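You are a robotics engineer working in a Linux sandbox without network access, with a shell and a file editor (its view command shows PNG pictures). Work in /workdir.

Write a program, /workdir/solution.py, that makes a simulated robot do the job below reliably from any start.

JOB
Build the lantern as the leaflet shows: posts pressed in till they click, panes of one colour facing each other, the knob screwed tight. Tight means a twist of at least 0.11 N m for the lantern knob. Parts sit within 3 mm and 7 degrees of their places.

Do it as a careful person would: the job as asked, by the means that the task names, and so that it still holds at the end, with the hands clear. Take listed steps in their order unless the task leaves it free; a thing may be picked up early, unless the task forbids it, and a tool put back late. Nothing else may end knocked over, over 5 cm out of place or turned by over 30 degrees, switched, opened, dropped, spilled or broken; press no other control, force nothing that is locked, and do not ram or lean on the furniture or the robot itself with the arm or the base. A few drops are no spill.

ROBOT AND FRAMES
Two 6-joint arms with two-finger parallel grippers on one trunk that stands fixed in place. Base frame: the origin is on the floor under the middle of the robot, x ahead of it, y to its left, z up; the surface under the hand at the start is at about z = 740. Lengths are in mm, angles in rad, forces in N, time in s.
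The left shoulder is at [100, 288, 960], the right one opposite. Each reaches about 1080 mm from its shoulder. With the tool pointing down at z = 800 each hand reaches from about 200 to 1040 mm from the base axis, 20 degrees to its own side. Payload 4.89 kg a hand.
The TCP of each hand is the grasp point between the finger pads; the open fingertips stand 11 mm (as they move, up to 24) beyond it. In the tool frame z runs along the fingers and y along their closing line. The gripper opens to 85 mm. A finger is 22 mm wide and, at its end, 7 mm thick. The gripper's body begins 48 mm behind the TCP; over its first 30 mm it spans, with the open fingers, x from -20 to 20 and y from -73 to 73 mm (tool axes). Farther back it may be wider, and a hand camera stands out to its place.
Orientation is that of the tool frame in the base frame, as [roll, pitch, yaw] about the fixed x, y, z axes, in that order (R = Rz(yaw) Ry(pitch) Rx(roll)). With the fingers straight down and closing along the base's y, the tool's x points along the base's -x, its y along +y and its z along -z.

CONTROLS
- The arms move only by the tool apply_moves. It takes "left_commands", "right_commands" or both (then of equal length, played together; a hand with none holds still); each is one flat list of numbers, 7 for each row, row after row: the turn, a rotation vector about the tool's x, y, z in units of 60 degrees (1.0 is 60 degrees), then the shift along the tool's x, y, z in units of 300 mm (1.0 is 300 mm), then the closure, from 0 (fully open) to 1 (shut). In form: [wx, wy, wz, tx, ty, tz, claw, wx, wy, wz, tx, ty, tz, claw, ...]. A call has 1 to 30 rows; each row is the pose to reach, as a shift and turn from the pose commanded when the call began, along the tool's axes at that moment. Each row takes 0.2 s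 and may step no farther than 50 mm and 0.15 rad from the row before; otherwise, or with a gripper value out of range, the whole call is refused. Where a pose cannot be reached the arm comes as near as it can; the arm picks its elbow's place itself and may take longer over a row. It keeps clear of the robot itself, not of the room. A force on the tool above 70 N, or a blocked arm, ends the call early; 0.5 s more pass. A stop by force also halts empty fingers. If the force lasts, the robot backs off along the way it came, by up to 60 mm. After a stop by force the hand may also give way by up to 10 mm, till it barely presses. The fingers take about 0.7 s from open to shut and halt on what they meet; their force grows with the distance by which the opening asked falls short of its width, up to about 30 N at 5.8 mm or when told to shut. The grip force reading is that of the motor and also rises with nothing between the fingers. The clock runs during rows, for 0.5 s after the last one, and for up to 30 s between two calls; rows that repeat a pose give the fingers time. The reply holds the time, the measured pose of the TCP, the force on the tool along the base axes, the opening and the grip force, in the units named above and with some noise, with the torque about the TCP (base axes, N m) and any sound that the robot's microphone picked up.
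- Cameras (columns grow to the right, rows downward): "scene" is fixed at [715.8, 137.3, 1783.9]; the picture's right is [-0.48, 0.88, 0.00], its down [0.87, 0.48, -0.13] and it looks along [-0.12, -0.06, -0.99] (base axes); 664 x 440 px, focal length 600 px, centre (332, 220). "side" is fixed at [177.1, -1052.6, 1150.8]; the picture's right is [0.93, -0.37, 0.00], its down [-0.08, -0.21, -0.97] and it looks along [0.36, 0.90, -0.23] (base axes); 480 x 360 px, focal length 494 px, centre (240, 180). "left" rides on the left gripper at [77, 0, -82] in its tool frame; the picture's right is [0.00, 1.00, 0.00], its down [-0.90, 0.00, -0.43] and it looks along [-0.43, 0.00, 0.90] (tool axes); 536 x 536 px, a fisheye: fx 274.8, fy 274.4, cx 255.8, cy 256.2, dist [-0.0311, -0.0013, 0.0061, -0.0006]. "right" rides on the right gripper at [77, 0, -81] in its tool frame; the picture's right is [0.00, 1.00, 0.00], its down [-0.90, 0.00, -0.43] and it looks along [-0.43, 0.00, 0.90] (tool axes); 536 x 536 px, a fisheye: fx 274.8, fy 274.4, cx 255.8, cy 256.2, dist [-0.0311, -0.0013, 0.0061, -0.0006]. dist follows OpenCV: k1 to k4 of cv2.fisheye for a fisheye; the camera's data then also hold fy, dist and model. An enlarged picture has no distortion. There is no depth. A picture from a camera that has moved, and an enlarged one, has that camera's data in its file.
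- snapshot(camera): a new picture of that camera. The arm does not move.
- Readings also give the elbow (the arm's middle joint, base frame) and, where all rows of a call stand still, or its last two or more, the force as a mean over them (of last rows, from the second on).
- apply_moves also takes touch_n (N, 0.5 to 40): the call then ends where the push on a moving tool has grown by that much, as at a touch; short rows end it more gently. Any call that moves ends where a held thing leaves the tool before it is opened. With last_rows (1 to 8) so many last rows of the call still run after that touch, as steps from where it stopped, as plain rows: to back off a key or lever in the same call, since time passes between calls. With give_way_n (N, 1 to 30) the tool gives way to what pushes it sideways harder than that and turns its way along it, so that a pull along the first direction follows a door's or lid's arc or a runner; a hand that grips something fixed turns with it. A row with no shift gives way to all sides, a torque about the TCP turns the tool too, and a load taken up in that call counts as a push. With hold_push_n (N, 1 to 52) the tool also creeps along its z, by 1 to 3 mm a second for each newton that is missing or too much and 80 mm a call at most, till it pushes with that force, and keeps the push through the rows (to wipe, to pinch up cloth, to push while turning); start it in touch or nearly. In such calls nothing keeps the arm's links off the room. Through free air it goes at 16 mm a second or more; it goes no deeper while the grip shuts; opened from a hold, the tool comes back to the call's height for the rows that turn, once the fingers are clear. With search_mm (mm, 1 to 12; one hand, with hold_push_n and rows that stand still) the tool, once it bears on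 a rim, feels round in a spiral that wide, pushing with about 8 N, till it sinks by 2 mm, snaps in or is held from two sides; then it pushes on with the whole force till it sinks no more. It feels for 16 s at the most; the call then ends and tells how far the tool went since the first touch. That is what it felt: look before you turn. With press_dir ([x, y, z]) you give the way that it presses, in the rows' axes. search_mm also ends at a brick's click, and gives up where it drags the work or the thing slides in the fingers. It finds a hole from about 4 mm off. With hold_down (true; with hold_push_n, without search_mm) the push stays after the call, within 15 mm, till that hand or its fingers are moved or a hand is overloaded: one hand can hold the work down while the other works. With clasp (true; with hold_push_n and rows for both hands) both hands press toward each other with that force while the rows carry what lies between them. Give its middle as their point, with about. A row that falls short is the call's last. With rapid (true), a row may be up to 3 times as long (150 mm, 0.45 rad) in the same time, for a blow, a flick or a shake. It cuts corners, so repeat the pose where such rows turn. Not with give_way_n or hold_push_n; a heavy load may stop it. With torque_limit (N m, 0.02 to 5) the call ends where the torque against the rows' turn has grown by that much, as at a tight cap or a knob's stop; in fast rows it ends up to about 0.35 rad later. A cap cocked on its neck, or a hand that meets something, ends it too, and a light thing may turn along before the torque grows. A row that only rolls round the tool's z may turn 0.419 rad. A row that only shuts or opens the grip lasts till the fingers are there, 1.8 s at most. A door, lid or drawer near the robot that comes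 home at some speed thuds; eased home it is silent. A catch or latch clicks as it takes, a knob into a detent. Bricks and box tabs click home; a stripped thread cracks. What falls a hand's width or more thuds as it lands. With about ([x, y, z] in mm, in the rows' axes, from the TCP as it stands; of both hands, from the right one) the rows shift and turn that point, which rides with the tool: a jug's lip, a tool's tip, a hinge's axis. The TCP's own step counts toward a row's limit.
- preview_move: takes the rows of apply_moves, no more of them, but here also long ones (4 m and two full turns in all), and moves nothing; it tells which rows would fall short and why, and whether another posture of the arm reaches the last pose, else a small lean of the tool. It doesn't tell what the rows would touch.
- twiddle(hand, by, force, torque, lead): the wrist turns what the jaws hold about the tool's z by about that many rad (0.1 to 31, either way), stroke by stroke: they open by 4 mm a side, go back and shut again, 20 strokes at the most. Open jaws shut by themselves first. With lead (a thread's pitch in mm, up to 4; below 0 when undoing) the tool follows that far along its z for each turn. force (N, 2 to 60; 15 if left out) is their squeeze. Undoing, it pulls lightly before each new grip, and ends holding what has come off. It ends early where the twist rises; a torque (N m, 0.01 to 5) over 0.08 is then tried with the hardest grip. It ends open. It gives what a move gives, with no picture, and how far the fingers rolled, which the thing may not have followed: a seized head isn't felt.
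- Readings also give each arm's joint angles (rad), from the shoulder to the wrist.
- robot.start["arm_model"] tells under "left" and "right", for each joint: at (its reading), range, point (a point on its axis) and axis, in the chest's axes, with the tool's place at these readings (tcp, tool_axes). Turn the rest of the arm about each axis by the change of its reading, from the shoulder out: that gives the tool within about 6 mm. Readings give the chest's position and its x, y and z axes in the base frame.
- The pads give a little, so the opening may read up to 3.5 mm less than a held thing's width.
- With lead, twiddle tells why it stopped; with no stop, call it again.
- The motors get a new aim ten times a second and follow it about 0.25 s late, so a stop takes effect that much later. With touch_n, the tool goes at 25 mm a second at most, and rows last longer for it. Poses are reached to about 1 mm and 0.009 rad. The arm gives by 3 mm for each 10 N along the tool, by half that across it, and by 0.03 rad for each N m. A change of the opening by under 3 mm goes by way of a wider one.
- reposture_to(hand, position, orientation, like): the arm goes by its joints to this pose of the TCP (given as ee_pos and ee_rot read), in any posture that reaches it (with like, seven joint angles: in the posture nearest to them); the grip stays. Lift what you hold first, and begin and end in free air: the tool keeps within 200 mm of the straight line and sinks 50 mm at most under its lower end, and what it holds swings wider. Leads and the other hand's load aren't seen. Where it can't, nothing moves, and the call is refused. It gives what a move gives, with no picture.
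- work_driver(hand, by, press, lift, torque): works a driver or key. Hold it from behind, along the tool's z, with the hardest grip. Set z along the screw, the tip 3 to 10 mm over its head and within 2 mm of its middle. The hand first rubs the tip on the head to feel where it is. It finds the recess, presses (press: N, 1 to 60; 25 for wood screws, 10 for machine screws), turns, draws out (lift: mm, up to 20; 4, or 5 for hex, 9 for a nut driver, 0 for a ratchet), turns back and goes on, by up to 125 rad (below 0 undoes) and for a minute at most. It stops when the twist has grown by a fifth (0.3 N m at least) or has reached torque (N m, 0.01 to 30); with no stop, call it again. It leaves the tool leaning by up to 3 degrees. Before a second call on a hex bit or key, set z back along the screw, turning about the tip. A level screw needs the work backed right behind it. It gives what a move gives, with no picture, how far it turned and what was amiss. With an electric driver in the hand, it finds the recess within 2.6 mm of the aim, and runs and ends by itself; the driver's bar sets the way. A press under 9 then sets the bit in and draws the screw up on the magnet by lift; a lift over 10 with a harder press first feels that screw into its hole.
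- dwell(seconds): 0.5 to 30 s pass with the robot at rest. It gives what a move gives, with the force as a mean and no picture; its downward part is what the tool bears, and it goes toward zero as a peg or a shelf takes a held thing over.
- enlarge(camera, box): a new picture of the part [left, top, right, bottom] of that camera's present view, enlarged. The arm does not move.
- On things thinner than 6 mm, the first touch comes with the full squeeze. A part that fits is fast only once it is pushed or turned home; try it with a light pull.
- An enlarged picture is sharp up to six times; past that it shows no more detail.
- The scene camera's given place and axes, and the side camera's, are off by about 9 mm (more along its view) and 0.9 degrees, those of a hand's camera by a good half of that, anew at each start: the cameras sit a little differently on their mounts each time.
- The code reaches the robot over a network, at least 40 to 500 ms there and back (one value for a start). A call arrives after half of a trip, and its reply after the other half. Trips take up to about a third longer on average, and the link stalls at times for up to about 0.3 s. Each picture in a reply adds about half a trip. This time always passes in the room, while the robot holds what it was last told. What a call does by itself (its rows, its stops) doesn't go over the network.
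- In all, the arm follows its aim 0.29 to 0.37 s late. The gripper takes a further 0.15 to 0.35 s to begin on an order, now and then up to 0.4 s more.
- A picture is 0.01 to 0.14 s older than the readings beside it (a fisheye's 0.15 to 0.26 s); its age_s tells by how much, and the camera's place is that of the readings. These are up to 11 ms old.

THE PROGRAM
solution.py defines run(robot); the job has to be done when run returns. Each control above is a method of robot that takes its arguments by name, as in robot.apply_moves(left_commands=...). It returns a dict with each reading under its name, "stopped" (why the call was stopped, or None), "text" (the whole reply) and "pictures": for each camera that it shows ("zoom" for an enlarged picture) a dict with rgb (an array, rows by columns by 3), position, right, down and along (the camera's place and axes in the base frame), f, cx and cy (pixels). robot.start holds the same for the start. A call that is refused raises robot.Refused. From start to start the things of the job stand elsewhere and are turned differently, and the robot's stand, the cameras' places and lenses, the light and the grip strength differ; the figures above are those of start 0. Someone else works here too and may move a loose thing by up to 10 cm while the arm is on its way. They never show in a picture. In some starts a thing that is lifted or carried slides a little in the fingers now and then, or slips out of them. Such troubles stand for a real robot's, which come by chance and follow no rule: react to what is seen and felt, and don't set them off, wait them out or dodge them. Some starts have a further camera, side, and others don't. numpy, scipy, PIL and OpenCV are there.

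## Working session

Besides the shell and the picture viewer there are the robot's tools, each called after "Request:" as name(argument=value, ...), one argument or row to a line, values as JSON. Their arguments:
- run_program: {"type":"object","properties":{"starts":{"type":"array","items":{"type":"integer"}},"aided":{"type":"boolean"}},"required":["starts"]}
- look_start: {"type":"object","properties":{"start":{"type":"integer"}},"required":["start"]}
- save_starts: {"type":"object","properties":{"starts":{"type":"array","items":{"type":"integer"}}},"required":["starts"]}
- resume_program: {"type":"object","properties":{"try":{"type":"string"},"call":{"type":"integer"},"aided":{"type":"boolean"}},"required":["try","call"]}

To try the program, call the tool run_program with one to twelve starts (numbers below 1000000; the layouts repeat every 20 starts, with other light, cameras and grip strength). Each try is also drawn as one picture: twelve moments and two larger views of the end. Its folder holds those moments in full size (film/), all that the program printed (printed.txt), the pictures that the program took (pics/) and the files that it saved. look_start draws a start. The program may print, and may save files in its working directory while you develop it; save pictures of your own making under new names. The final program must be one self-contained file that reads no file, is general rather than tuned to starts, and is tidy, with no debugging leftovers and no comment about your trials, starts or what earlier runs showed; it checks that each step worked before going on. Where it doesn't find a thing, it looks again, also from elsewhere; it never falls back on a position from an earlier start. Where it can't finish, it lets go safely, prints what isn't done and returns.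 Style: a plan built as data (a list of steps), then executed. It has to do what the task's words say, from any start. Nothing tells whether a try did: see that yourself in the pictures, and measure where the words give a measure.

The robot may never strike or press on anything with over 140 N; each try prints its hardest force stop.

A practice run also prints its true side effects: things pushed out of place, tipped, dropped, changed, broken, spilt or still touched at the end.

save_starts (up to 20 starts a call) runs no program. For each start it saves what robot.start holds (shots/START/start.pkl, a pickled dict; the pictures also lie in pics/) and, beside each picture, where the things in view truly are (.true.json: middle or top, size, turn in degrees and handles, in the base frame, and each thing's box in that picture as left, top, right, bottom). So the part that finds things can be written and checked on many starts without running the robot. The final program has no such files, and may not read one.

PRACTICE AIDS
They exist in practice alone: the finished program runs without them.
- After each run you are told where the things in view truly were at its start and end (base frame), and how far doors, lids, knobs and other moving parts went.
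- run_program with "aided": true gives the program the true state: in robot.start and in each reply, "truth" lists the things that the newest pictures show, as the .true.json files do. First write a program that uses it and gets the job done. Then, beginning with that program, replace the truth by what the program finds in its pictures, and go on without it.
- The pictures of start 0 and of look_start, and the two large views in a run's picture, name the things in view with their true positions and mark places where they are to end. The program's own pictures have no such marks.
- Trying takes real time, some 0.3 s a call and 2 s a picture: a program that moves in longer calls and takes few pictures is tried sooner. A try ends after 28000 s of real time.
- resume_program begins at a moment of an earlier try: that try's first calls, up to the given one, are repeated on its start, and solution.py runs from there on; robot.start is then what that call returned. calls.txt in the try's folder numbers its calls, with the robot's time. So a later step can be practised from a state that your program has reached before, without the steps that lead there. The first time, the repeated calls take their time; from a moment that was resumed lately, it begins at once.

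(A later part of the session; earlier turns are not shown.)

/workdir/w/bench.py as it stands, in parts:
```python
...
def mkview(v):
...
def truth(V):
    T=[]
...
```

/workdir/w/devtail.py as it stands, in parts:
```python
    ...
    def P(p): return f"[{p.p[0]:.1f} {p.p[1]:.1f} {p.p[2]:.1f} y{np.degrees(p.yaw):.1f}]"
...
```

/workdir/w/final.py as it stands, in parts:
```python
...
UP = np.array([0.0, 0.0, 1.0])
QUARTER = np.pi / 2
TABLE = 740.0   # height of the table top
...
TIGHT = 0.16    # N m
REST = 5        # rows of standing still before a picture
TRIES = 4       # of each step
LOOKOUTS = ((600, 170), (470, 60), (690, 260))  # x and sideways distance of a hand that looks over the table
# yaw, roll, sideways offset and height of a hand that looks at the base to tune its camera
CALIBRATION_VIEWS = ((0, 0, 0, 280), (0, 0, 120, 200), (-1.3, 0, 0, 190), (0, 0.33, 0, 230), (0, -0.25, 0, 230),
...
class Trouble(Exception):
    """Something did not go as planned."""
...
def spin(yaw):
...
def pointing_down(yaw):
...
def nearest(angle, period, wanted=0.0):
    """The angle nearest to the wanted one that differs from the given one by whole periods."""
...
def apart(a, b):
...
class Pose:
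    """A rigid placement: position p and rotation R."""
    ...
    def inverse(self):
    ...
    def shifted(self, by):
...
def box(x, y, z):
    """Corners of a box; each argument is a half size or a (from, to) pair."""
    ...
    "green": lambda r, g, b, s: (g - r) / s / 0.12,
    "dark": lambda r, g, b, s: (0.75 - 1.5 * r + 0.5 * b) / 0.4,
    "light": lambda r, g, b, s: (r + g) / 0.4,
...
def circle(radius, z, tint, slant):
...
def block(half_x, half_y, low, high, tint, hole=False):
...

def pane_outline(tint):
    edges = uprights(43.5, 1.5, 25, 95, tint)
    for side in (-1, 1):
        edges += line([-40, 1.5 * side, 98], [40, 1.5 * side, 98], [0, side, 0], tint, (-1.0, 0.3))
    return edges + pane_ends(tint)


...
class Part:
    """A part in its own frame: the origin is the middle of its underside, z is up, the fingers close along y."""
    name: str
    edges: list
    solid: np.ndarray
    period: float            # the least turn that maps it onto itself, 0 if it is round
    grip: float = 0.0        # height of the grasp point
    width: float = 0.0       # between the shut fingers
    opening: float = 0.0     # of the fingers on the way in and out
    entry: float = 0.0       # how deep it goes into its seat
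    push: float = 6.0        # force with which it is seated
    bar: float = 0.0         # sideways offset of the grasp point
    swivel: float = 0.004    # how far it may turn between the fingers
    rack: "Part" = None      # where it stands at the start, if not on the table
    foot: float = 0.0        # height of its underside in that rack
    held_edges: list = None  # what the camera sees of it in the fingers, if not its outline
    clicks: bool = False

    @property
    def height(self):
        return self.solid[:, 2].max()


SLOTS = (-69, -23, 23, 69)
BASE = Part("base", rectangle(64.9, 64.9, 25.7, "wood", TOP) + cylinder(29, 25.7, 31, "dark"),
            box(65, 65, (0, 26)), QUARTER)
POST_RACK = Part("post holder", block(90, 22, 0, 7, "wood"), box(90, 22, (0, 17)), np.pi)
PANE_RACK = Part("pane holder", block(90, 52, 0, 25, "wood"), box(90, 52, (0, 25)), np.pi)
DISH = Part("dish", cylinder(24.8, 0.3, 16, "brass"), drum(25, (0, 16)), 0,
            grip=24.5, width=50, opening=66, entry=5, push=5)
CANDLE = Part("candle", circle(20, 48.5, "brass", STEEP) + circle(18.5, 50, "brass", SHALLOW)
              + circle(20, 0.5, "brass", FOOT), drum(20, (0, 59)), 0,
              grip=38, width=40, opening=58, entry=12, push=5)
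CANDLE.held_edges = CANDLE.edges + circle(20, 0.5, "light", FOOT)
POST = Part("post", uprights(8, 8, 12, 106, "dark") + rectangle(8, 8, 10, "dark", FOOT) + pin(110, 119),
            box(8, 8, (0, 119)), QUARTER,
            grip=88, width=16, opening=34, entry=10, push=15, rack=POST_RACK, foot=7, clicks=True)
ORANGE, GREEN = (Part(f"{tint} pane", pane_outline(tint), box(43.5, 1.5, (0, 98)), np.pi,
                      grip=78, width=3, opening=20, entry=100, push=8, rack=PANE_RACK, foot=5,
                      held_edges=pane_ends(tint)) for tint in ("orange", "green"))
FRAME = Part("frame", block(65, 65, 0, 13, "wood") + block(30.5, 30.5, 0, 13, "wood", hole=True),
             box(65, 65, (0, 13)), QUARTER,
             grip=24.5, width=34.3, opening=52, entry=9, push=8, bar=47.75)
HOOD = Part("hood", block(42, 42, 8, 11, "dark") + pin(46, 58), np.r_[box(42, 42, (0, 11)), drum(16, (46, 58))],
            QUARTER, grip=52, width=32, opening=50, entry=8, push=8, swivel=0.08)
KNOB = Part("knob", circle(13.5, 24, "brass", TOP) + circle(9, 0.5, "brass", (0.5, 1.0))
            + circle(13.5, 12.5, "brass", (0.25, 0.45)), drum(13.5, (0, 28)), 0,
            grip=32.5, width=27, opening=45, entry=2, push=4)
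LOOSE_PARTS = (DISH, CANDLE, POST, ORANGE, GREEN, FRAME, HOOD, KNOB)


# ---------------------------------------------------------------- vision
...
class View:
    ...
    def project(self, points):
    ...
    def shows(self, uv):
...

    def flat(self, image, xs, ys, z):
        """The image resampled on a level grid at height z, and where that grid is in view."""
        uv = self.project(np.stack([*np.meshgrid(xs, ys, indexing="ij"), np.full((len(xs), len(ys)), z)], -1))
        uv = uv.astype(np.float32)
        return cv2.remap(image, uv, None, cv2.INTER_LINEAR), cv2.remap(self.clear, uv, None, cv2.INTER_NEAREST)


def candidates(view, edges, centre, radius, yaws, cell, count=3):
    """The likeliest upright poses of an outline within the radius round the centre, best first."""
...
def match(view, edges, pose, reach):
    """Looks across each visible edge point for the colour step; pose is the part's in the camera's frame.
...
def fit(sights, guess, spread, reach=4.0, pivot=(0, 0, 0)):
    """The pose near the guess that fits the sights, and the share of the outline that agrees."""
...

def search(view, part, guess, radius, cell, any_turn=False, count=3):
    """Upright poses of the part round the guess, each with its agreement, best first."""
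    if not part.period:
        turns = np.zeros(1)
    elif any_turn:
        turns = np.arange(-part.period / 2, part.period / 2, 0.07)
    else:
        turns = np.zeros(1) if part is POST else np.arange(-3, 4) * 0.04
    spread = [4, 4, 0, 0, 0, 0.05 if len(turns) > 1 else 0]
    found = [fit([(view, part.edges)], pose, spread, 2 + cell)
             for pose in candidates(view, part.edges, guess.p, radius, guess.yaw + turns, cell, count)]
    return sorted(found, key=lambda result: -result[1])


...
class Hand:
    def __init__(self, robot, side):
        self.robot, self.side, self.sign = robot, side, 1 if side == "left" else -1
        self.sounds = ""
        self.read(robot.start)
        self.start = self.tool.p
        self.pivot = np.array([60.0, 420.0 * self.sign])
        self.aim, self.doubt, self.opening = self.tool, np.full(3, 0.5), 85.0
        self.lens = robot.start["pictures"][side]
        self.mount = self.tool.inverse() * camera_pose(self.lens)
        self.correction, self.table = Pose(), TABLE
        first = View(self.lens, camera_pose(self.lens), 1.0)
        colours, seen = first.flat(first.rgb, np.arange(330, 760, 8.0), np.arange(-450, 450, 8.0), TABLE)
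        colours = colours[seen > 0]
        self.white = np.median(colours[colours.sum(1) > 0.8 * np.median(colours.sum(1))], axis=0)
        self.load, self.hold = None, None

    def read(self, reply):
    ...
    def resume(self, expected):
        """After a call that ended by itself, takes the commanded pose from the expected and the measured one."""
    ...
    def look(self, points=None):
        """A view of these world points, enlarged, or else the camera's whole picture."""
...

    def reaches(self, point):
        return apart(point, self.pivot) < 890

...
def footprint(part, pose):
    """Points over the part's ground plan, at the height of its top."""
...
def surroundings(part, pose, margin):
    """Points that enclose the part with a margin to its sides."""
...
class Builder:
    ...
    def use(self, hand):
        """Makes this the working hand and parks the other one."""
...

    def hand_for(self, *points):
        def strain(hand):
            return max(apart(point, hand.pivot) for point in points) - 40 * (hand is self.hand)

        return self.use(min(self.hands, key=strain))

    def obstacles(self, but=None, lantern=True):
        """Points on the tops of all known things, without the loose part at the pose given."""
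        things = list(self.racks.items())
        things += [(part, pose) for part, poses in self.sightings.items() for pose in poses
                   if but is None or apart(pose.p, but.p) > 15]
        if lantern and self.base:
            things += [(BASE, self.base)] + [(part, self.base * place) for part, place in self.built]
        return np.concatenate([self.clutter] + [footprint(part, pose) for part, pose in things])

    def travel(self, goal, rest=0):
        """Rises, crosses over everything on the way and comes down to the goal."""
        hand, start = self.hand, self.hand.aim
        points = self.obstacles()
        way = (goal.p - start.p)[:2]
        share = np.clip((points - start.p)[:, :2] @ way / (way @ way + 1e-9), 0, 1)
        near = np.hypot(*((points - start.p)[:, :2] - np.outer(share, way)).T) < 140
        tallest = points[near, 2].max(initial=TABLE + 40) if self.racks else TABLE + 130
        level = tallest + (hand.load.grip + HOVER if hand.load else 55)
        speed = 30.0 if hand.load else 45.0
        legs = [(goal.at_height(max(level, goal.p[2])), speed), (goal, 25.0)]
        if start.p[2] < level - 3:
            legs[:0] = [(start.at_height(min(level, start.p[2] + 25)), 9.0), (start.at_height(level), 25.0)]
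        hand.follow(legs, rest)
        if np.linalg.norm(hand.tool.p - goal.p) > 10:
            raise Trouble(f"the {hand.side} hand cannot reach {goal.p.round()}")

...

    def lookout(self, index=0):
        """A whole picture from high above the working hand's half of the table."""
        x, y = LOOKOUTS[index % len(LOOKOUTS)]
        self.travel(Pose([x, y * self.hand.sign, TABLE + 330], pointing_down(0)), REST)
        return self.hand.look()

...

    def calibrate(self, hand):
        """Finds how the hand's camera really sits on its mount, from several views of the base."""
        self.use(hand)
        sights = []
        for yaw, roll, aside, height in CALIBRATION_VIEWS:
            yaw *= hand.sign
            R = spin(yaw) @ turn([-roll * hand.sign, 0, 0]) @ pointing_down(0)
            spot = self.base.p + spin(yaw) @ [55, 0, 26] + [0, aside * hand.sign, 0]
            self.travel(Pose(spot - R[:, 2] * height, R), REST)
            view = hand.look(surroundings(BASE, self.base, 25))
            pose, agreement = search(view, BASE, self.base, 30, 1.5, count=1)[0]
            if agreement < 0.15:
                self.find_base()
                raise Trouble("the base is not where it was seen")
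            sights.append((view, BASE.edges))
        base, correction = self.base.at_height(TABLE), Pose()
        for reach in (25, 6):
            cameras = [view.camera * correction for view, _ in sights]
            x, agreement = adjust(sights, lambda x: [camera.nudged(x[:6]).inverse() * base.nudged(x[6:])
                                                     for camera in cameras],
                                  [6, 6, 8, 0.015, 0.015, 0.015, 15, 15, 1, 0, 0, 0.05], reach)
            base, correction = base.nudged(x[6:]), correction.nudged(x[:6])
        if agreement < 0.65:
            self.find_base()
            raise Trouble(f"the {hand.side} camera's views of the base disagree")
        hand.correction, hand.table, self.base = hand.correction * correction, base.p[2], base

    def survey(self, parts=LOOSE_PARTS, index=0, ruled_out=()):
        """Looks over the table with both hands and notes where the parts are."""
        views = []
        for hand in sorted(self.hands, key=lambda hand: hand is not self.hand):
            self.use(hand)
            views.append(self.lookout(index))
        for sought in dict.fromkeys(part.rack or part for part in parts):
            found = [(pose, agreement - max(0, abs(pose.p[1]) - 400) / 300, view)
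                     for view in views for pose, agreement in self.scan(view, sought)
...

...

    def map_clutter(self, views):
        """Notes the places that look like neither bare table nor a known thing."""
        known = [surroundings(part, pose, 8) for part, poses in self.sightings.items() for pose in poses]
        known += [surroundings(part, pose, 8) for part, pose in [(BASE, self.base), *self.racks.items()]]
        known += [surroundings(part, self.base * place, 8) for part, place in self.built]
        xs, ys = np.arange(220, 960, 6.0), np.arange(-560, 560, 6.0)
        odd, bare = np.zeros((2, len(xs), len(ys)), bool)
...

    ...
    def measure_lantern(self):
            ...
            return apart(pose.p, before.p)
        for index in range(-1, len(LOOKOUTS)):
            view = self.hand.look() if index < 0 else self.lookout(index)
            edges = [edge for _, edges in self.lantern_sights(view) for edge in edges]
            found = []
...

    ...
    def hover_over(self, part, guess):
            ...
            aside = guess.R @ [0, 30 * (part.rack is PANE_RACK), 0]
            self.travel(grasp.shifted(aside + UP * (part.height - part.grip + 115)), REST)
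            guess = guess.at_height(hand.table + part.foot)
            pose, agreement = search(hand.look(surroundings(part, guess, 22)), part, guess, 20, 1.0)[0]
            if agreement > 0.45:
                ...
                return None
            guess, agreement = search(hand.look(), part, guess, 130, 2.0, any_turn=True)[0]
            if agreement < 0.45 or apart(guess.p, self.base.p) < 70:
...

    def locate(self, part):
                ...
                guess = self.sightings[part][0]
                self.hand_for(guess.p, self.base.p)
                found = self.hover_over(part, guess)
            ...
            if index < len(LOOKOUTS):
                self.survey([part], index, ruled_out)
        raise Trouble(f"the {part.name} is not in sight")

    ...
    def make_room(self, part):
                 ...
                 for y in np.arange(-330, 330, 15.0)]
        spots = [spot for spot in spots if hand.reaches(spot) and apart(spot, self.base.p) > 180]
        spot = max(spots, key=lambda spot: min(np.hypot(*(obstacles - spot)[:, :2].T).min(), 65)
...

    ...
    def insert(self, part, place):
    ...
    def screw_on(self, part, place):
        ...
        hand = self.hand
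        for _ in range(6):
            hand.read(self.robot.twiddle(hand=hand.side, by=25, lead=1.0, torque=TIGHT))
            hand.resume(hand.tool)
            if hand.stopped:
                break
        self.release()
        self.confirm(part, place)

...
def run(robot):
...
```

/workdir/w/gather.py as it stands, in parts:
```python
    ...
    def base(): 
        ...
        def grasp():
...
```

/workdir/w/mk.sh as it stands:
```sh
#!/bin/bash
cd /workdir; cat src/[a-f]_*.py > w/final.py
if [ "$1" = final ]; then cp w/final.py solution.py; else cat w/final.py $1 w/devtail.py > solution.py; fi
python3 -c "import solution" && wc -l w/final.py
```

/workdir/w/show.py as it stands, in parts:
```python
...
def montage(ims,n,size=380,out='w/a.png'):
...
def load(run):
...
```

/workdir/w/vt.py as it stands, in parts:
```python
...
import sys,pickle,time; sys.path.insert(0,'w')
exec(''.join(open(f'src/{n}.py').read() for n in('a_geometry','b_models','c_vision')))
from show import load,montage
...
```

```bash
cd /workdir; python3 - <<'E'
import re
def sub(f,a,b,n=1):
    s=open(f).read(); assert s.count(a)>=1,(f,a); open(f,'w').write(s.replace(a,b) if n==0 else s.replace(a,b,n))
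f='src/b_models.py'
sub(f,'''def pane_outline(tint):''','''def spots(radius, z, count=8):
    angles = np.arange(count) * 2 * np.pi / count
    return np.c_[radius * np.cos(angles), radius * np.sin(angles), np.full(count, z)]


def pane_outline(tint):''')
sub(f,'''    clicks: bool = False
''','''    clicks: bool = False
    patches: tuple = ()      # (points, colour measure, its value there), to tell it from similar outlines
''')
sub(f,'''            box(65, 65, (0, 26)), QUARTER)
POST_RACK = Part("post holder", block(90, 22, 0, 7, "wood"), box(90, 22, (0, 17)), np.pi)
PANE_RACK = Part("pane holder", block(90, 52, 0, 25, "wood"), box(90, 52, (0, 25)), np.pi)
''','''            box(65, 65, (0, 26)), QUARTER, patches=[(spots(14, 26), "wood", 1), (spots(45, 26, 4), "wood", 1)])
POST_RACK = Part("post holder", block(90, 22, 0, 7, "wood"), box(90, 22, (0, 17)), np.pi,
                 patches=[([[x, 0, z] for x in SLOTS for z in (30, 60, 90)], "dark", 1)])
PANE_RACK = Part("pane holder", block(90, 52, 0, 25, "wood"), box(90, 52, (0, 25)), np.pi,
                 patches=[([[x, y, 70] for x in SLOTS for y in (-25, 0, 25)], "glass", 1)])
''')
sub(f,'''    "dark": lambda''','''    "glass": lambda r, g, b, s: np.maximum(((r - g) / s - 0.11) / 0.07, (g - r) / s / 0.08),
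    "dark": lambda''')
sub(f,'''opening=66, entry=5, push=5)''','''opening=66, entry=5, push=5, patches=[(spots(14, 10), "brass", 1)])''')
sub(f,'''opening=58, entry=12, push=5)''','''opening=58, entry=12, push=5, patches=[(spots(12, 50), "brass", 1)])''')
sub(f,'''push=8, bar=47.75)''','''push=8, bar=47.75,
             patches=[(spots(12, 6), "wood", 0), (spots(48, 13, 4), "wood", 1)])''')
sub(f,'''push=8, swivel=0.08)''','''push=8, swivel=0.08, patches=[(spots(30, 14), "dark", 1)])''')
sub(f,'''entry=2, push=4)''','''entry=2, push=4, patches=[(spots(7, 20), "brass", 1)])''')
f='src/c_vision.py'
s=open(f).read(); i=s.index('def search(')
s=s[:i]+'''def colour_share(views, part, pose):
    """How well the part's patches show their colours if it has this pose, from 0 to 1."""
    shares = [np.concatenate([view.sample(tint, pose(points)) for view in views]) - wanted
              for points, tint, wanted in part.patches]
    return float(np.prod([min(1.0, 1.2 - abs(share.mean())) if len(share) else 0.7 for share in shares]))


def search(views, part, guess, radius, cell, any_turn=False, count=3):
    """Upright poses of the part round the guess, each with how well it explains the views, best first."""
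    if not part.period:
        turns = np.zeros(1)
    elif any_turn:
        turns = np.arange(-part.period / 2, part.period / 2, 0.07)
    else:
        turns = np.zeros(1) if part is POST else np.arange(-3, 4) * 0.04
    spread, found = [4, 4, 0, 0, 0, 0.05 if len(turns) > 1 else 0], []
    for view in views:
        for pose in candidates(view, part.edges, guess.p, radius, guess.yaw + turns, cell, count):
            if all(apart(pose.p, other.p) > cell for other, _ in found):
                pose, agreement = fit([(each, part.edges) for each in views], pose, spread, 2 + cell)
                found.append((pose, agreement * colour_share(views, part, pose)))
    return sorted(found, key=lambda result: -result[1])


'''
open(f,'w').write(s)
sub(f,'''    def flat(self''','''    def sample(self, tint, points):
        """The colour measure, between 0 and 1, at those of the world points that are in view."""
        uv = self.project(points)
        return np.clip(map_coordinates(self.tint(tint), uv[self.shows(uv)].T[::-1], order=1), 0, 1)

    def flat(self''')
E
cat src/[a-f]_*.py > w/final.py
cat > w/t5.py <<'E'
exec(open('w/bench.py').read())
from multiprocessing import Pool
cv2.setNumThreads(1)
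IDX=[int(a) for a in sys.argv[1].split(',')]
def one(run):
    V=load(run)['views']; T=truth(V); L=[v for v in V if v['tag']=='looks']
    if len(L)<10: return None
    views=[mkview(L[i+k]) for k in (0,5) for i in IDX]; o=[]; t0=time.time()
    for part in (BASE,POST_RACK,PANE_RACK,DISH,CANDLE,FRAME,HOOD,KNOB):
        t=[t for t in T if t['name'].endswith(part.name)]
        if not t:
            q=[u['centre'] for u in T if u['name'].endswith(part.name[:4])]; t=[dict(centre=np.mean(q,0))]
        F=search(views,part,Pose([560,0,739]),400,3.0,True,5)
        g=[q for p,q in F if apart(p.p,t[0]['centre'])<8]; b=[(q,p) for p,q in F if apart(p.p,t[0]['centre'])>=8]
        q,p=max(b,key=lambda r:r[0]); near=min(T,key=lambda u:apart(u['centre'],p.p))
        o.append(f"{part.name[:4]} {max(g,default=0):.2f}/{q:.2f}"+(f"!{near['name'].split()[-1][:4]}{apart(near['centre'],p.p):.0f}" if max(g,default=0)<=q+.15 else ''))
    return run[-2:]+' '+' '.join(o)+' %.0fs'%(time.time()-t0)
with Pool(2) as P:
    for r in P.imap(one,[r[5:] for r in sorted(glob.glob('runs/01[234]_*'))]):
        if r: print(r,flush=True)
E
OMP_NUM_THREADS=1 OPENBLAS_NUM_THREADS=1 python3 w/t5.py 3,4
```

```text
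20 base 0.80/0.08 post 0.50/0.25 pane 0.53/0.24 dish 0.48/0.22 cand 0.66/0.16 fram 0.69/0.34 hood 0.69/0.30 knob 0.60/0.37 22s
27 base 0.82/0.05 post 0.54/0.16 pane 0.38/0.13 dish 0.47/0.18 cand 0.65/0.20 fram 0.63/0.31 hood 0.44/0.19 knob 0.53/0.39!dish8 24s
21 base 0.74/0.28 post 0.58/0.35 pane 0.28/0.08 dish 0.36/0.26!dish10 cand 0.59/0.17 fram 0.64/0.33 hood 0.61/0.30 knob 0.54/0.31 23s
22 base 0.70/0.09 post 0.49/0.23 pane 0.46/0.25 dish 0.43/0.20 cand 0.50/0.22 fram 0.57/0.27 hood 0.56/0.24 knob 0.45/0.34!dish15 24s
24 base 0.64/0.08 post 0.53/0.16 pane 0.37/0.23!pane1 dish 0.41/0.19 cand 0.49/0.14 fram 0.60/0.30 hood 0.69/0.45 knob 0.50/0.36!dish8 22s
25 base 0.76/0.06 post 0.52/0.20 pane 0.35/0.12 dish 0.46/0.28 cand 0.59/0.23 fram 0.63/0.33 hood 0.62/0.44 knob 0.55/0.26 23s
26 base 0.75/0.13 post 0.50/0.15 pane 0.39/0.14 dish 0.39/0.20 cand 0.56/0.16 fram 0.72/0.36 hood 0.67/0.45 knob 0.65/0.28 20s
28 base 0.69/0.10 post 0.51/0.20 pane 0.32/0.14 dish 0.34/0.20!cand9 cand 0.48/0.17 fram 0.58/0.29 hood 0.70/0.30 knob 0.44/0.30!dish10 20s
29 base 0.77/0.27 post 0.53/0.19 pane 0.43/0.10 dish 0.44/0.18 cand 0.59/0.16 fram 0.70/0.38 hood 0.73/0.44 knob 0.52/0.36 22s
30 base 0.68/0.32 post 0.52/0.30 pane 0.34/0.12 dish 0.36/0.14 cand 0.44/0.14 fram 0.69/0.37 hood 0.64/0.49!hood9 knob 0.55/0.23 29s
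31 base 0.71/0.07 post 0.53/0.20 pane 0.48/0.30 dish 0.44/0.27 cand 0.60/0.17 fram 0.59/0.31 hood 0.63/0.39 knob 0.42/0.33!dish9 24s
32 base 0.72/0.27 post 0.51/0.32 pane 0.39/0.22 dish 0.37/0.22 cand 0.59/0.24 fram 0.59/0.32 hood 0.66/0.28 knob 0.55/0.35 20s
34 base 0.75/0.08 post 0.49/0.33 pane 0.41/0.13 dish 0.35/0.25!cand8 cand 0.50/0.16 fram 0.60/0.32 hood 0.48/0.41!hood10 knob 0.56/0.31 18s
35 base 0.76/0.20 post 0.46/0.24 pane 0.38/0.14 dish 0.45/0.17 cand 0.51/0.17 fram 0.58/0.29 hood 0.71/0.28 knob 0.55/0.34 22s
37 base 0.77/0.09 post 0.58/0.38 pane 0.40/0.24 dish 0.44/0.24 cand 0.61/0.27 fram 0.63/0.30 hood 0.77/0.41 knob 0.57/0.35 20s
38 base 0.80/0.18 post 0.43/0.13 pane 0.43/0.16 dish 0.40/0.44!cand7 cand 0.60/0.17 fram 0.57/0.35 hood 0.69/0.54!hood12 knob 0.43/0.31!dish6 21s
```

```bash
cd /workdir; OMP_NUM_THREADS=1 OPENBLAS_NUM_THREADS=1 python3 w/t5.py 1,2 | grep -n '!' | cut -c1-170
cat > w/t6.py <<'E'
exec(open('w/bench.py').read())
V=load('014_start38')['views']; T=truth(V); L=[v for v in V if v['tag']=='looks']; ims=[]
views=[mkview(L[i]) for i in (1,3,6,8)]
for part in (DISH,KNOB,PANE_RACK):
    t=[t for t in T if t['name'].endswith(part.name)][0]
    p,q=search(views,part,Pose([*t['centre'][:2],739]),8,2.0,True,1)[0]
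    for view in views:
        u=view.project(p.p+8*UP); h=int(np.ptp(view.project(p(part.solid)),axis=0).max()*.6+6); S=8
        x0,y0=int(u[0])-h,int(u[1])-h
        im=cv2.warpAffine(view.lens['rgb'],np.float32([[300/2/h,0,-x0*150/h],[0,150/h,-y0*150/h]]),(300,300),flags=cv2.INTER_CUBIC)
        pts,sp,_,st=match(view,part.edges,view.camera.inverse()*p,1.0)
        for a,b,c in zip(view.project(p(pts)),sp,st):
            cv2.circle(im,tuple(((a-[x0,y0])*150/h).astype(int)),1,(255,0,255),-1)
            if c>.3: cv2.circle(im,tuple(((b-[x0,y0])*150/h).astype(int)),1,(0,255,255),-1)
        ims.append((f'{q:.2f}',im))
montage(ims,4,300)
E
python3 w/t6.py
```

```text
1:20 base 0.68/0.07 post 0.58/0.22 pane 0.57/0.33 dish 0.35/0.23!cand5 cand 0.69/0.18 fram 0.71/0.38 hood 0.76/0.34 knob 0.49/0.33 20s
3:21 base 0.74/0.22 post 0.63/0.17 pane 0.31/0.12 dish 0.43/0.26 cand 0.59/0.13 fram 0.65/0.33 hood 0.70/0.29 knob 0.44/0.30!dish8 22s
4:22 base 0.66/0.26 post 0.50/0.10 pane 0.46/0.27 dish 0.33/0.28!dish9 cand 0.47/0.11 fram 0.52/0.25 hood 0.64/0.27 knob 0.44/0.38!dish6 25s
5:24 base 0.66/0.16 post 0.55/0.19 pane 0.43/0.34!pane1 dish 0.41/0.20 cand 0.61/0.22 fram 0.59/0.31 hood 0.75/0.38 knob 0.55/0.27 27s
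7:26 base 0.80/0.28 post 0.56/0.37 pane 0.42/0.16 dish 0.36/0.29!cand7 cand 0.63/0.17 fram 0.70/0.35 hood 0.79/0.33 knob 0.55/0.28 22s
8:28 base 0.67/0.26 post 0.56/0.17 pane 0.51/0.21 dish 0.45/0.24 cand 0.49/0.14 fram 0.62/0.30 hood 0.63/0.27 knob 0.45/0.31!dish4 21s
11:31 base 0.66/0.21 post 0.54/0.19 pane 0.44/0.32!pane0 dish 0.46/0.19 cand 0.58/0.15 fram 0.58/0.27 hood 0.69/0.36 knob 0.55/0.28 25s
14:35 base 0.76/0.23 post 0.59/0.30 pane 0.46/0.18 dish 0.40/0.18 cand 0.63/0.15 fram 0.60/0.32 hood 0.73/0.30 knob 0.40/0.27!dish8 24s
15:37 base 0.78/0.09 post 0.54/0.27 pane 0.50/0.29 dish 0.35/0.28!dish8 cand 0.63/0.11 fram 0.65/0.33 hood 0.73/0.34 knob 0.42/0.31!dish10 19s
16:38 base 0.82/0.11 post 0.43/0.28!post22 pane 0.49/0.21 dish 0.45/0.22 cand 0.45/0.25 fram 0.57/0.30 hood 0.69/0.50 knob 0.44/0.27 19s
```

View /workdir/w/a.png

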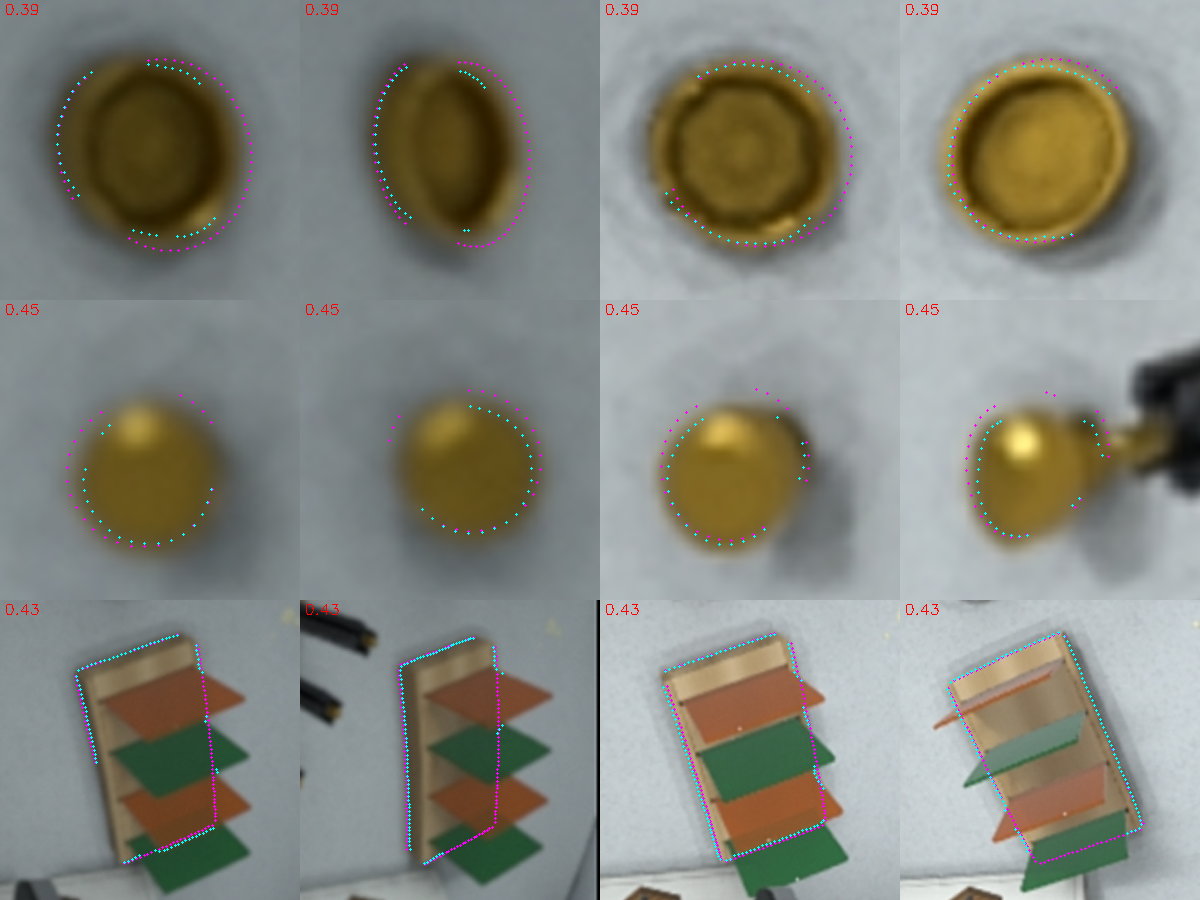

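```bash
cd /workdir; cat > w/ed.py <<'E'
def sub(f,a,b,n=1):
    f='/workdir/src/'+{'a':'a_geometry','b':'b_models','c':'c_vision','d':'d_hand','e':'e_builder','f':'f_plan'}[f]+'.py'
    s=open(f).read(); assert s.count(a)>=1,(f,a); assert n==0 or s.count(a)==1,('many',a); open(f,'w').write(s.replace(a,b))
def between(f,a,b,new):
    f='/workdir/src/'+{'a':'a_geometry','b':'b_models','c':'c_vision','d':'d_hand','e':'e_builder','f':'f_plan'}[f]+'.py'
    s=open(f).read(); i=s.index(a); j=s.index(b,i+1) if b else len(s); open(f,'w').write(s[:i]+new+s[j:])
E
python3 - <<'E'
import sys; sys.path.insert(0,'w')
from ed import *
sub('a','''LOOKOUTS = ((600, 170), (470, 60), (690, 260))  # x and sideways distance of a hand that looks over the table
''','''STRETCH = 795.0  # the most that an arm is extended, from shoulder to wrist
# x and sideways distance of a hand that looks over the table; they are used in pairs
LOOKOUTS = (((480, 70), (680, 240)), ((500, 260), (670, 50)), ((400, 170), (590, 150)))
''')
sub('d','''        self.pivot = np.array([60.0, 420.0 * self.sign])
''','''        self.shoulder = np.add(robot.start["chest position"], robot.start["arm_model"][side]["point"][0])
''')
between('d','    def reaches(',None,'''    def stretch(self, tool):
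        """How far the arm is extended with the tool in this pose."""
        wrist = tool([0, 0, -242]) - self.shoulder
        return float(np.hypot(np.sqrt(max(wrist[:2] @ wrist[:2] - 134 ** 2, 0)) - 100, wrist[2]))

    def within_reach(self, tool):
        """This pose, drawn level toward the shoulder as far as needed."""
        while self.stretch(tool) > STRETCH:
            tool = tool.shifted(0.01 * (self.shoulder - tool.p) * [1, 1, 0])
        return tool

    def easy_yaw(self, point):
        return 0.4 * np.arctan2(point[1] - self.shoulder[1], point[0] - self.shoulder[0])


''')
between('e','    def hand_for(','    def obstacles(','''    def hand_for(self, source):
        """Puts the hand to work that best reaches both this point and the top of the lantern."""
        def strain(hand):
            points = source + 130 * UP, self.base.p + 280 * UP
            crossing = max(0, -hand.sign * self.base.p[1] - 170)
            return max(hand.stretch(Pose(p, pointing_down(0))) for p in points) + 2 * crossing - 30 * (hand is self.hand)

        return self.use(min(self.hands, key=strain))

''')
between('e','    def lookout(','    def calibrate(','''    def lookout(self, x, y):
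        """A whole picture from high above the working hand's half of the table."""
        self.travel(Pose([x, y * self.hand.sign, TABLE + 330], pointing_down(0)), REST)
        return self.hand.look()

    def scan(self, views, part):
        """Poses of the part anywhere on the table, each with its score, best first."""
        return search(views, part, Pose([560, 0, self.hand.table]), 420, 3.0, any_turn=True, count=5)

    def find_base(self):
        for spot in (spot for pair in LOOKOUTS for spot in pair):
            for hand in self.hands[::-1]:
                self.use(hand)
                pose, score = self.scan([self.lookout(*spot)], BASE)[0]
                if score > 0.45:
                    self.base = Pose(pose.p, spin(nearest(pose.yaw, QUARTER)))
                    return
        raise Trouble("the base is not in sight")

''')
sub('e','''            self.travel(Pose(spot - R[:, 2] * height, R), REST)
''','''            tool = Pose(spot - R[:, 2] * height, R)
            self.travel(hand.within_reach(tool.shifted([0, hand.sign * max(0, -hand.sign * tool.p[1] - 230), 0])), REST)
''')
sub('e','search(view, BASE, self.base, 30, 1.5, count=1)','search([view], BASE, self.base, 30, 1.5, count=1)')
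between('e','    def survey(','    def map_clutter(','''    def survey(self, kinds=KINDS, index=0, ruled_out=()):
        """Looks over the table with both hands and notes where the things of these kinds are."""
        views = []
        for hand in sorted(self.hands, key=lambda hand: hand is not self.hand):
            self.use(hand)
            views += [self.lookout(*spot) for spot in LOOKOUTS[index]]
        for kind in kinds:
            taken = [footprint(part, pose) for part, pose in self.things() if kind not in (part, part.rack)]
            taken = np.concatenate(taken + [[pose.p] for pose in ruled_out])
            found = [(pose, score * (1 if np.hypot(*(taken - pose.p)[:, :2].T).min() > 10 else 0.3))
                     for pose, score in self.scan(views, kind)]
            pose, score = max(found, key=lambda result: result[1])
            for part in (part for part in LOOSE_PARTS if kind in (part, part.rack)):
                self.sightings[part] = [] if score < 0.15 else self.slots(views, part, pose) if part.rack else [pose]
            if kind not in LOOSE_PARTS and score >= 0.15:
                self.racks[kind] = pose
        self.map_clutter(views)

    def slots(self, views, part, rack):
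        """The places in the rack where the part may stand, those that show its colour first."""
        rack = Pose(rack.p, spin(nearest(rack.yaw, np.pi)))
        poses = [rack * Pose([x, 0, part.foot], spin(0 if part is POST else QUARTER)) for x in SLOTS]
        top = np.outer(np.linspace(-0.6, 0.6, 7), part.solid.max(0) * [1, 0, 0]) + 90 * UP

        def shows_colour(pose):
            return np.concatenate([[0], *(view.sample(part.edges[0].tint, pose(top)) for view in views)]).mean()

        return sorted(poses, key=lambda pose: -min(shows_colour(pose), 0.5))

''')
between('e','    def obstacles(','    def travel(','''    def things(self, lantern=True):
        """All known things, each with its pose."""
        things = [*self.racks.items(), *((part, pose) for part, poses in self.sightings.items() for pose in poses)]
        if lantern and self.base:
            things += [(BASE, self.base)] + [(part, self.base * place) for part, place in self.built]
        return things

    def obstacles(self, but=None, lantern=True):
        """Points on the tops of all known things, without the loose part at the pose given."""
        return np.concatenate([self.clutter] + [footprint(part, pose) for part, pose in self.things(lantern) if not (
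            but and part in LOOSE_PARTS and apart(pose.p, but.p) < 15)])

''')
between('e','        known = [surroundings(part, pose, 8)','        xs, ys = np.arange(220','''        known = [surroundings(part, pose, 8) for part, pose in self.things()]
''')
sub('e','''        for index in range(-1, len(LOOKOUTS)):
            view = self.hand.look() if index < 0 else self.lookout(index)
''','''        for spot in (None, *LOOKOUTS[0], *LOOKOUTS[1]):
            view = self.lookout(*spot) if spot else self.hand.look()
''')
sub('e','''            self.travel(grasp.shifted(aside + UP * (part.height - part.grip + 115)), REST)
''','''            self.travel(hand.within_reach(grasp.shifted(aside + UP * (part.height - part.grip + 115))), REST)
''')
sub('e','search(hand.look(surroundings(part, guess, 22)), part','search([hand.look(surroundings(part, guess, 22))], part')
sub('e','search(hand.look(), part','search([hand.look()], part')
sub('e','self.hand_for(guess.p, self.base.p)','self.hand_for(guess.p)')
sub('e','self.survey([part], index, ruled_out)','self.survey([part.rack or part], index, ruled_out)')
sub('e','if hand.reaches(spot) and apart(spot, self.base.p) > 180]','''if apart(spot, self.base.p) > 180
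                 and hand.stretch(Pose(spot + 150 * UP, pointing_down(0))) < STRETCH]''')
sub('b','''LOOSE_PARTS = (DISH, CANDLE, POST, ORANGE, GREEN, FRAME, HOOD, KNOB)
''','''LOOSE_PARTS = (DISH, CANDLE, POST, ORANGE, GREEN, FRAME, HOOD, KNOB)
KINDS = (FRAME, HOOD, POST_RACK, PANE_RACK, CANDLE, DISH, KNOB)  # what lies on the table, the plainest to see first
''')
sub('e','''        for _ in range(6):
            hand.read(self.robot.twiddle(hand=hand.side, by=25, lead=1.0, torque=TIGHT))
            hand.resume(hand.tool)
            if hand.stopped:
                break
''','''        for _ in range(6):
            hand.read(self.robot.twiddle(hand=hand.side, by=25, lead=1.0, torque=TIGHT))
            hand.resume(hand.tool)
            if hand.stopped:
                break
''')
E
w/mk.sh
```

```text
1100 w/final.py
```

Request:
run_program(
  starts=[40,42],
  aided=true,
)

```text
start 40: the program ran to its end; ended at 678 s after 394 calls; force stops 0; side effects: none; picture: runs/015_start40/film.png
truly, at the start (base frame, mm): lantern base middle [663.0, 15.0, 755.0], turned -5.0 degrees; candle dish middle [485.0, 212.0, 748.0], turned -102.0 degrees; beeswax candle middle [478.0, 70.0, 769.0], turned -143.0 degrees; orange pane middle [602.0, 303.0, 794.0], turned -77.0 degrees; orange pane middle [691.0, 324.0, 794.0], turned -77.0 degrees; green pane middle [646.0, 314.0, 794.0], turned -77.0 degrees; green pane middle [736.0, 335.0, 794.0], turned -77.0 degrees; lantern frame middle [648.0, -160.0, 746.0], turned -25.0 degrees; lantern hood middle [482.0, -75.0, 769.0], turned 62.0 degrees; lantern post middle [612.0, 152.0, 806.0], turned -82.0 degrees; lantern post middle [658.0, 158.0, 806.0], turned -82.0 degrees; lantern post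 middle [703.0, 165.0, 806.0], turned -82.0 degrees; lantern post middle [749.0, 171.0, 806.0], turned -82.0 degrees; lantern knob middle [731.0, -291.0, 754.0], turned 136.0 degrees; pane holder middle [669.0, 319.0, 752.0], turned 13.0 degrees; carousel vane middle [586.0, -373.0, 763.0], turned 90.0 degrees
truly, at the end (base frame, mm): lantern base middle [640.0, 13.0, 755.0], turned -1.0 degrees; candle dish middle [482.0, 213.0, 748.0], turned -103.0 degrees; beeswax candle middle [478.0, 70.0, 769.0], turned -143.0 degrees; orange pane middle [602.0, 303.0, 794.0], turned -77.0 degrees; orange pane middle [691.0, 324.0, 794.0], turned -77.0 degrees; green pane middle [646.0, 314.0, 794.0], turned -77.0 degrees; green pane middle [736.0, 335.0, 794.0], turned -77.0 degrees; lantern frame middle [648.0, -160.0, 746.0], turned -25.0 degrees; lantern hood middle [482.0, -75.0, 769.0], turned 62.0 degrees; lantern post middle [612.0, 152.0, 806.0], turned -82.0 degrees; lantern post middle [658.0, 158.0, 806.0], turned -82.0 degrees; lantern post middle [703.0, 165.0, 806.0], turned -82.0 degrees; lantern post middle [749.0, 171.0, 806.0], turned -82.0 degrees; lantern knob middle [731.0, -291.0, 754.0], turned 136.0 degrees; carousel vane middle [538.0, -373.0, 763.0], turned 90.0 degrees; carousel vane middle [586.0, -373.0, 763.0], turned 90.0 degrees
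set the dish into the ring: the dish does not go into its place
set the dish into the ring: the dish does not go into its place
set the dish into the ring: the dish does not go into its place
set the dish into the ring: the dish does not go into its place
Not done: set the dish into the ring; stand the candle in the dish; press in the first post; press in the second post; press in the third post; press in the fourth post; slide in the first orange pane; slide in the second orange pane, facing it; slide in the first green pane; slide in the second green pane, facing it; lay the frame on the posts; set the hood into the frame; screw the knob tight

start 42: the program ran to its end; ended at 758 s after 417 calls; force stops 0; side effects: none; picture: runs/015_start42/film.png
truly, at the start (base frame, mm): lantern base middle [668.0, 35.0, 755.0], turned -81.0 degrees; candle dish middle [804.0, 66.0, 748.0], turned 45.0 degrees; beeswax candle middle [515.0, 170.0, 769.0], turned 65.0 degrees; orange pane middle [610.0, 309.0, 794.0], turned -74.0 degrees; orange pane middle [699.0, 335.0, 794.0], turned -74.0 degrees; green pane middle [654.0, 322.0, 794.0], turned -74.0 degrees; green pane middle [743.0, 348.0, 794.0], turned -74.0 degrees; lantern frame middle [752.0, -195.0, 746.0], turned -116.0 degrees; lantern hood middle [537.0, -122.0, 769.0], turned 86.0 degrees; lantern post middle [664.0, 163.0, 806.0], turned -96.0 degrees; lantern post middle [710.0, 159.0, 806.0], turned -96.0 degrees; lantern post middle [756.0, 154.0, 806.0], turned -96.0 degrees; lantern post middle [801.0, 149.0, 806.0], turned -96.0 degrees; lantern knob middle [557.0, 33.0, 754.0], turned -3.0 degrees; pane holder middle [677.0, 329.0, 752.0], turned 16.0 degrees; post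 holder middle [733.0, 156.0, 748.0], turned -6.0 degrees
truly, at the end (base frame, mm): lantern base middle [667.0, 35.0, 755.0], turned -81.0 degrees; candle dish middle [667.0, 35.0, 774.0], turned 13.0 degrees; beeswax candle middle [667.0, 35.0, 799.0], turned 90.0 degrees; orange pane middle [610.0, 309.0, 794.0], turned -74.0 degrees; orange pane middle [699.0, 335.0, 794.0], turned -74.0 degrees; green pane middle [654.0, 322.0, 794.0], turned -74.0 degrees; green pane middle [743.0, 348.0, 794.0], turned -74.0 degrees; lantern frame middle [752.0, -195.0, 746.0], turned -116.0 degrees; lantern hood middle [537.0, -122.0, 769.0], turned 86.0 degrees; lantern post middle [722.0, -4.0, 816.0], turned -81.0 degrees; lantern post middle [707.0, 90.0, 816.0], turned -81.0 degrees; lantern post middle [628.0, -20.0, 816.0], turned -81.0 degrees; lantern post middle [849.0, 186.0, 748.0], turned -19.0 degrees; lantern knob middle [483.0, 30.0, 754.0], turned -3.0 degrees; carousel vane middle [538.0, -373.0, 763.0], turned 90.0 degrees; carousel vane middle [586.0, -373.0, 763.0], turned 90.0 degrees
press in the fourth post: the post slipped out of the fingers
press in the fourth post: the post is not in sight
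press in the fourth post: the post is not in sight
press in the fourth post: the post is not in sight
Not done: press in the fourth post; slide in the first orange pane; slide in the second orange pane, facing it; slide in the first green pane; slide in the second green pane, facing it; lay the frame on the posts; set the hood into the frame; screw the knob tight
```

```bash
cd /workdir; sed -n '1,48p' runs/015_start40/log.txt | cut -c1-150; echo; grep -n -A14 "fourth post (" runs/015_start42/log.txt | cut -c1-170
```

```text
find the base (#0 t=0)
  base v0 q0.84 [670.5 8.3 740.0 y-5.5] true(-7.5 +6.7 +0.0 y+0.5 t0)
tune the right camera (#4 t=3.9)
  calib right [ 7.4  -3.97  2.8 ] [ 0.48 -0.29 -0.44] q0.86 [662.4 14.6 738.6 y-5.0] true(+0.6 +0.4 +1.4 y+0.0 t0)
tune the left camera (#21 t=27.6)
  calib left [-5.84  1.71 -9.12] [-0.48 -0.54  0.39] q0.79 [663.3 15.2 740.1 y-5.1] true(-0.3 -0.2 -0.1 y+0.1 t0)
find the parts (#40 t=55.1)
  survey v16 
     dish [482.8 212.0 738.6 y-0.0] true(+2.2 -0.0 +1.4 y-12.0 t0) 
     candle [476.5 69.4 738.6 y-0.0] true(+1.5 +0.6 +1.4 y+37.0 t0) 
     post [611.2 150.9 745.6 y8.4] true(+0.8 +1.1 +1.4 y-0.4 t0) 
     orange pane [601.4 302.0 743.6 y103.4] true(+0.6 +1.0 +1.4 y-0.4 t0) 
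     green pane [646.2 312.6 743.6 y103.4] true(-0.2 +1.4 +1.4 y-0.4 t0) 
     frame [646.9 -161.9 738.6 y-24.8] true(+1.1 +1.9 +1.4 y-0.2 t0) 
     hood [481.6 -77.6 738.6 y-27.8] true(+0.4 +2.6 +1.4 y-0.2 t0) 
     knob [728.0 -291.8 738.6 y-0.0] true(+3.0 +0.8 +1.4 y-44.0 t0)
lay the knob within reach (#50 t=72.3)
set the dish into the ring (#50 t=72.3)
  look right v17 q0.96 [484.5 212.4 738.6 y20.1] true(+0.5 -0.4 +1.4 y-32.1 t0)
  took v18 q0.78 [483.8 212.8 738.6 y20.1] w 49.1 hold [0.67 -0.00 24.7 r[0. 0. 0.]]
  hold v19 q0.98 [-0.03 0.50 25.6 r[-0.1  0.1  0. ]] true(-0.2 -0.6 +2.4 y-32.2 t0)
  lantern v20 q0.86 [662.6 15.1 738.6 y-5.0] moved 0.7 true(+0.4 -0.1 +1.4 y-0.0 t0)
      #65 115.2 apply_moves [663.2, 14.9, 792.2] F [0.3, -0.4, 1.0] w 49.1 ['touch']
  hold v21 q0.98 [-0.11 0.50 25.5 r[-0.1 -0.   0. ]] true(-0.4 -0.5 +2.3 y-32.3 t0)
      wiggled to [663.9  14.6 792. ]
      #69 123.7 apply_moves [663.8, 14.6, 792.0] F [1.2, -0.6, 1.5] w 49.1 ['touch']
  hold v22 q0.98 [-0.20 0.50 25.6 r[-0.1 -0.2  0. ]] true(+0.0 +0.0 +2.3 y-32.3 t0)
      wiggled to [663.4  14.7 792. ]
      #74 132.2 apply_moves [663.0, 15.0, 792.1] F [0.0, 0.0, 0.6] w 49.1 ['touch']
  hold v23 q0.98 [-0.26 0.52 25.7 r[-0.1 -0.4  0. ]] true(-0.6 -0.4 +2.5 y-32.1 t0)
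  lowered False [1.  0.3 2. ] true(+0.4 -0.1 +4.4 y-32.0 t0)
  hold v24 q0.99 [-0.30 0.56 25.9 r[-0.1 -0.   0. ]] true(-0.8 -0.5 +2.7 y-32.1 t0)
  lantern v25 q0.88 [662.3 15.2 738.6 y-4.9] moved 0.4 true(+0.7 -0.2 +1.4 y-0.1 t0)
      #84 144.7 apply_moves [661.8, 15.2, 792.0] F [0.2, 0.3, 0.3] w 49.1 ['touch']
  hold v26 q0.88 [0.18 0.54 25.4 r[-0.1 -0.4  0. ]] true(+0.4 -0.9 +2.2 y-32.1 t0)
      wiggled to [661.4  14.8 791.9]
      #88 153.2 apply_moves [661.3, 14.8, 791.9] F [0.6, 0.5, 1.3] w 49.1 ['touch']
  hold v27 q0.76 [0.87 0.52 25.0 r[-0.1 -0.7  0. ]] true(+0.6 -0.6 +1.9 y-32.1 t0)
      wiggled to [661.5  14.9 791.9]
      #92 161.7 apply_moves [661.4, 14.9, 791.9] F [0.6, 0.4, 1.2] w 49.1 ['touch']
  hold v28 q0.72 [1.57 0.57 24.3 r[-0.2 -1.1  0. ]] true(+1.2 -0.8 +1.2 y-32.1 t0)
  lowered False [-2.5  0.6  3.2] true(-1.3 -0.2 +4.4 y-32.1 t0)
  hold v29 q0.79 [0.47 0.62 25.3 r[-0.2 -0.9  0. ]] true(+0.3 -0.1 +1.2 y-32.1 t1)
  lantern v30 q0.86 [660.5 15.5 738.6 y-4.5] moved 1.8 true(+0.5 -0.5 +1.4 y-0.5 t0)
      #101 173.6 apply_moves [661.3, 15.9, 792.3] F [1.1, 0.7, 0.7] w 49.1 ['touch']
  hold v31 q0.83 [1.36 0.66 24.6 r[-0.2 -1.3  0. ]] true(+1.4 -0.4 +1.3 y-31.6 t1)
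      wiggled to [661.4  15.7 792.3]
      #105 182.0 apply_moves [661.5, 15.8, 792.3] F [0.6, 0.4, 0.3] w 49.1 ['touch']

70:press in the fourth post (#174 t=331.2)
71-  look left v52 q0.79 [801.4 148.7 746.0 y-6.2] true(-0.4 +0.3 +1.0 y+0.2 t0)
72-  took v53 q0.86 [801.7 149.0 746.0 y-6.2] w 16.0 hold [0.04 0.00 87.8 r[0. 0. 0.]]
73-      #184 351.7 apply_moves [800.9, 148.5, 980.2] F [0.3, 0.5, 0.3] w 0.0 ['stopped in row 11 (left hand): the held thing left the tool; the commanded pose is now the
74-!! press in the fourth post: the post slipped out of the fingers
75-  look left v54 q0.17 MISS [801.4 148.7 746.0 y-6.2]
76-  survey v58 
77-     dish NONE 
78-     candle NONE 
79-     post [687.7 161.2 745.8 y-6.0] true(+19.3 -71.2 +10.2 y+15.0 t0) 
80-     orange pane [610.4 307.7 743.8 y106.4] true(-0.4 +1.3 +1.2 y-0.4 t0) 
81-     green pane [654.5 320.7 743.8 y106.4] true(-0.5 +1.3 +1.2 y-0.4 t0) 
82-     frame [750.8 -195.0 738.8 y-26.5] true(+1.2 -0.0 +1.2 y+0.5 t0) 
83-     hood [536.9 -122.3 738.8 y-3.9] true(+0.1 +0.3 +1.2 y-0.1 t0) 
84-     knob [485.0 30.0 739.0 y-20.1] true(-2.0 +0.0 +1.0 y+17.1 t0)
```

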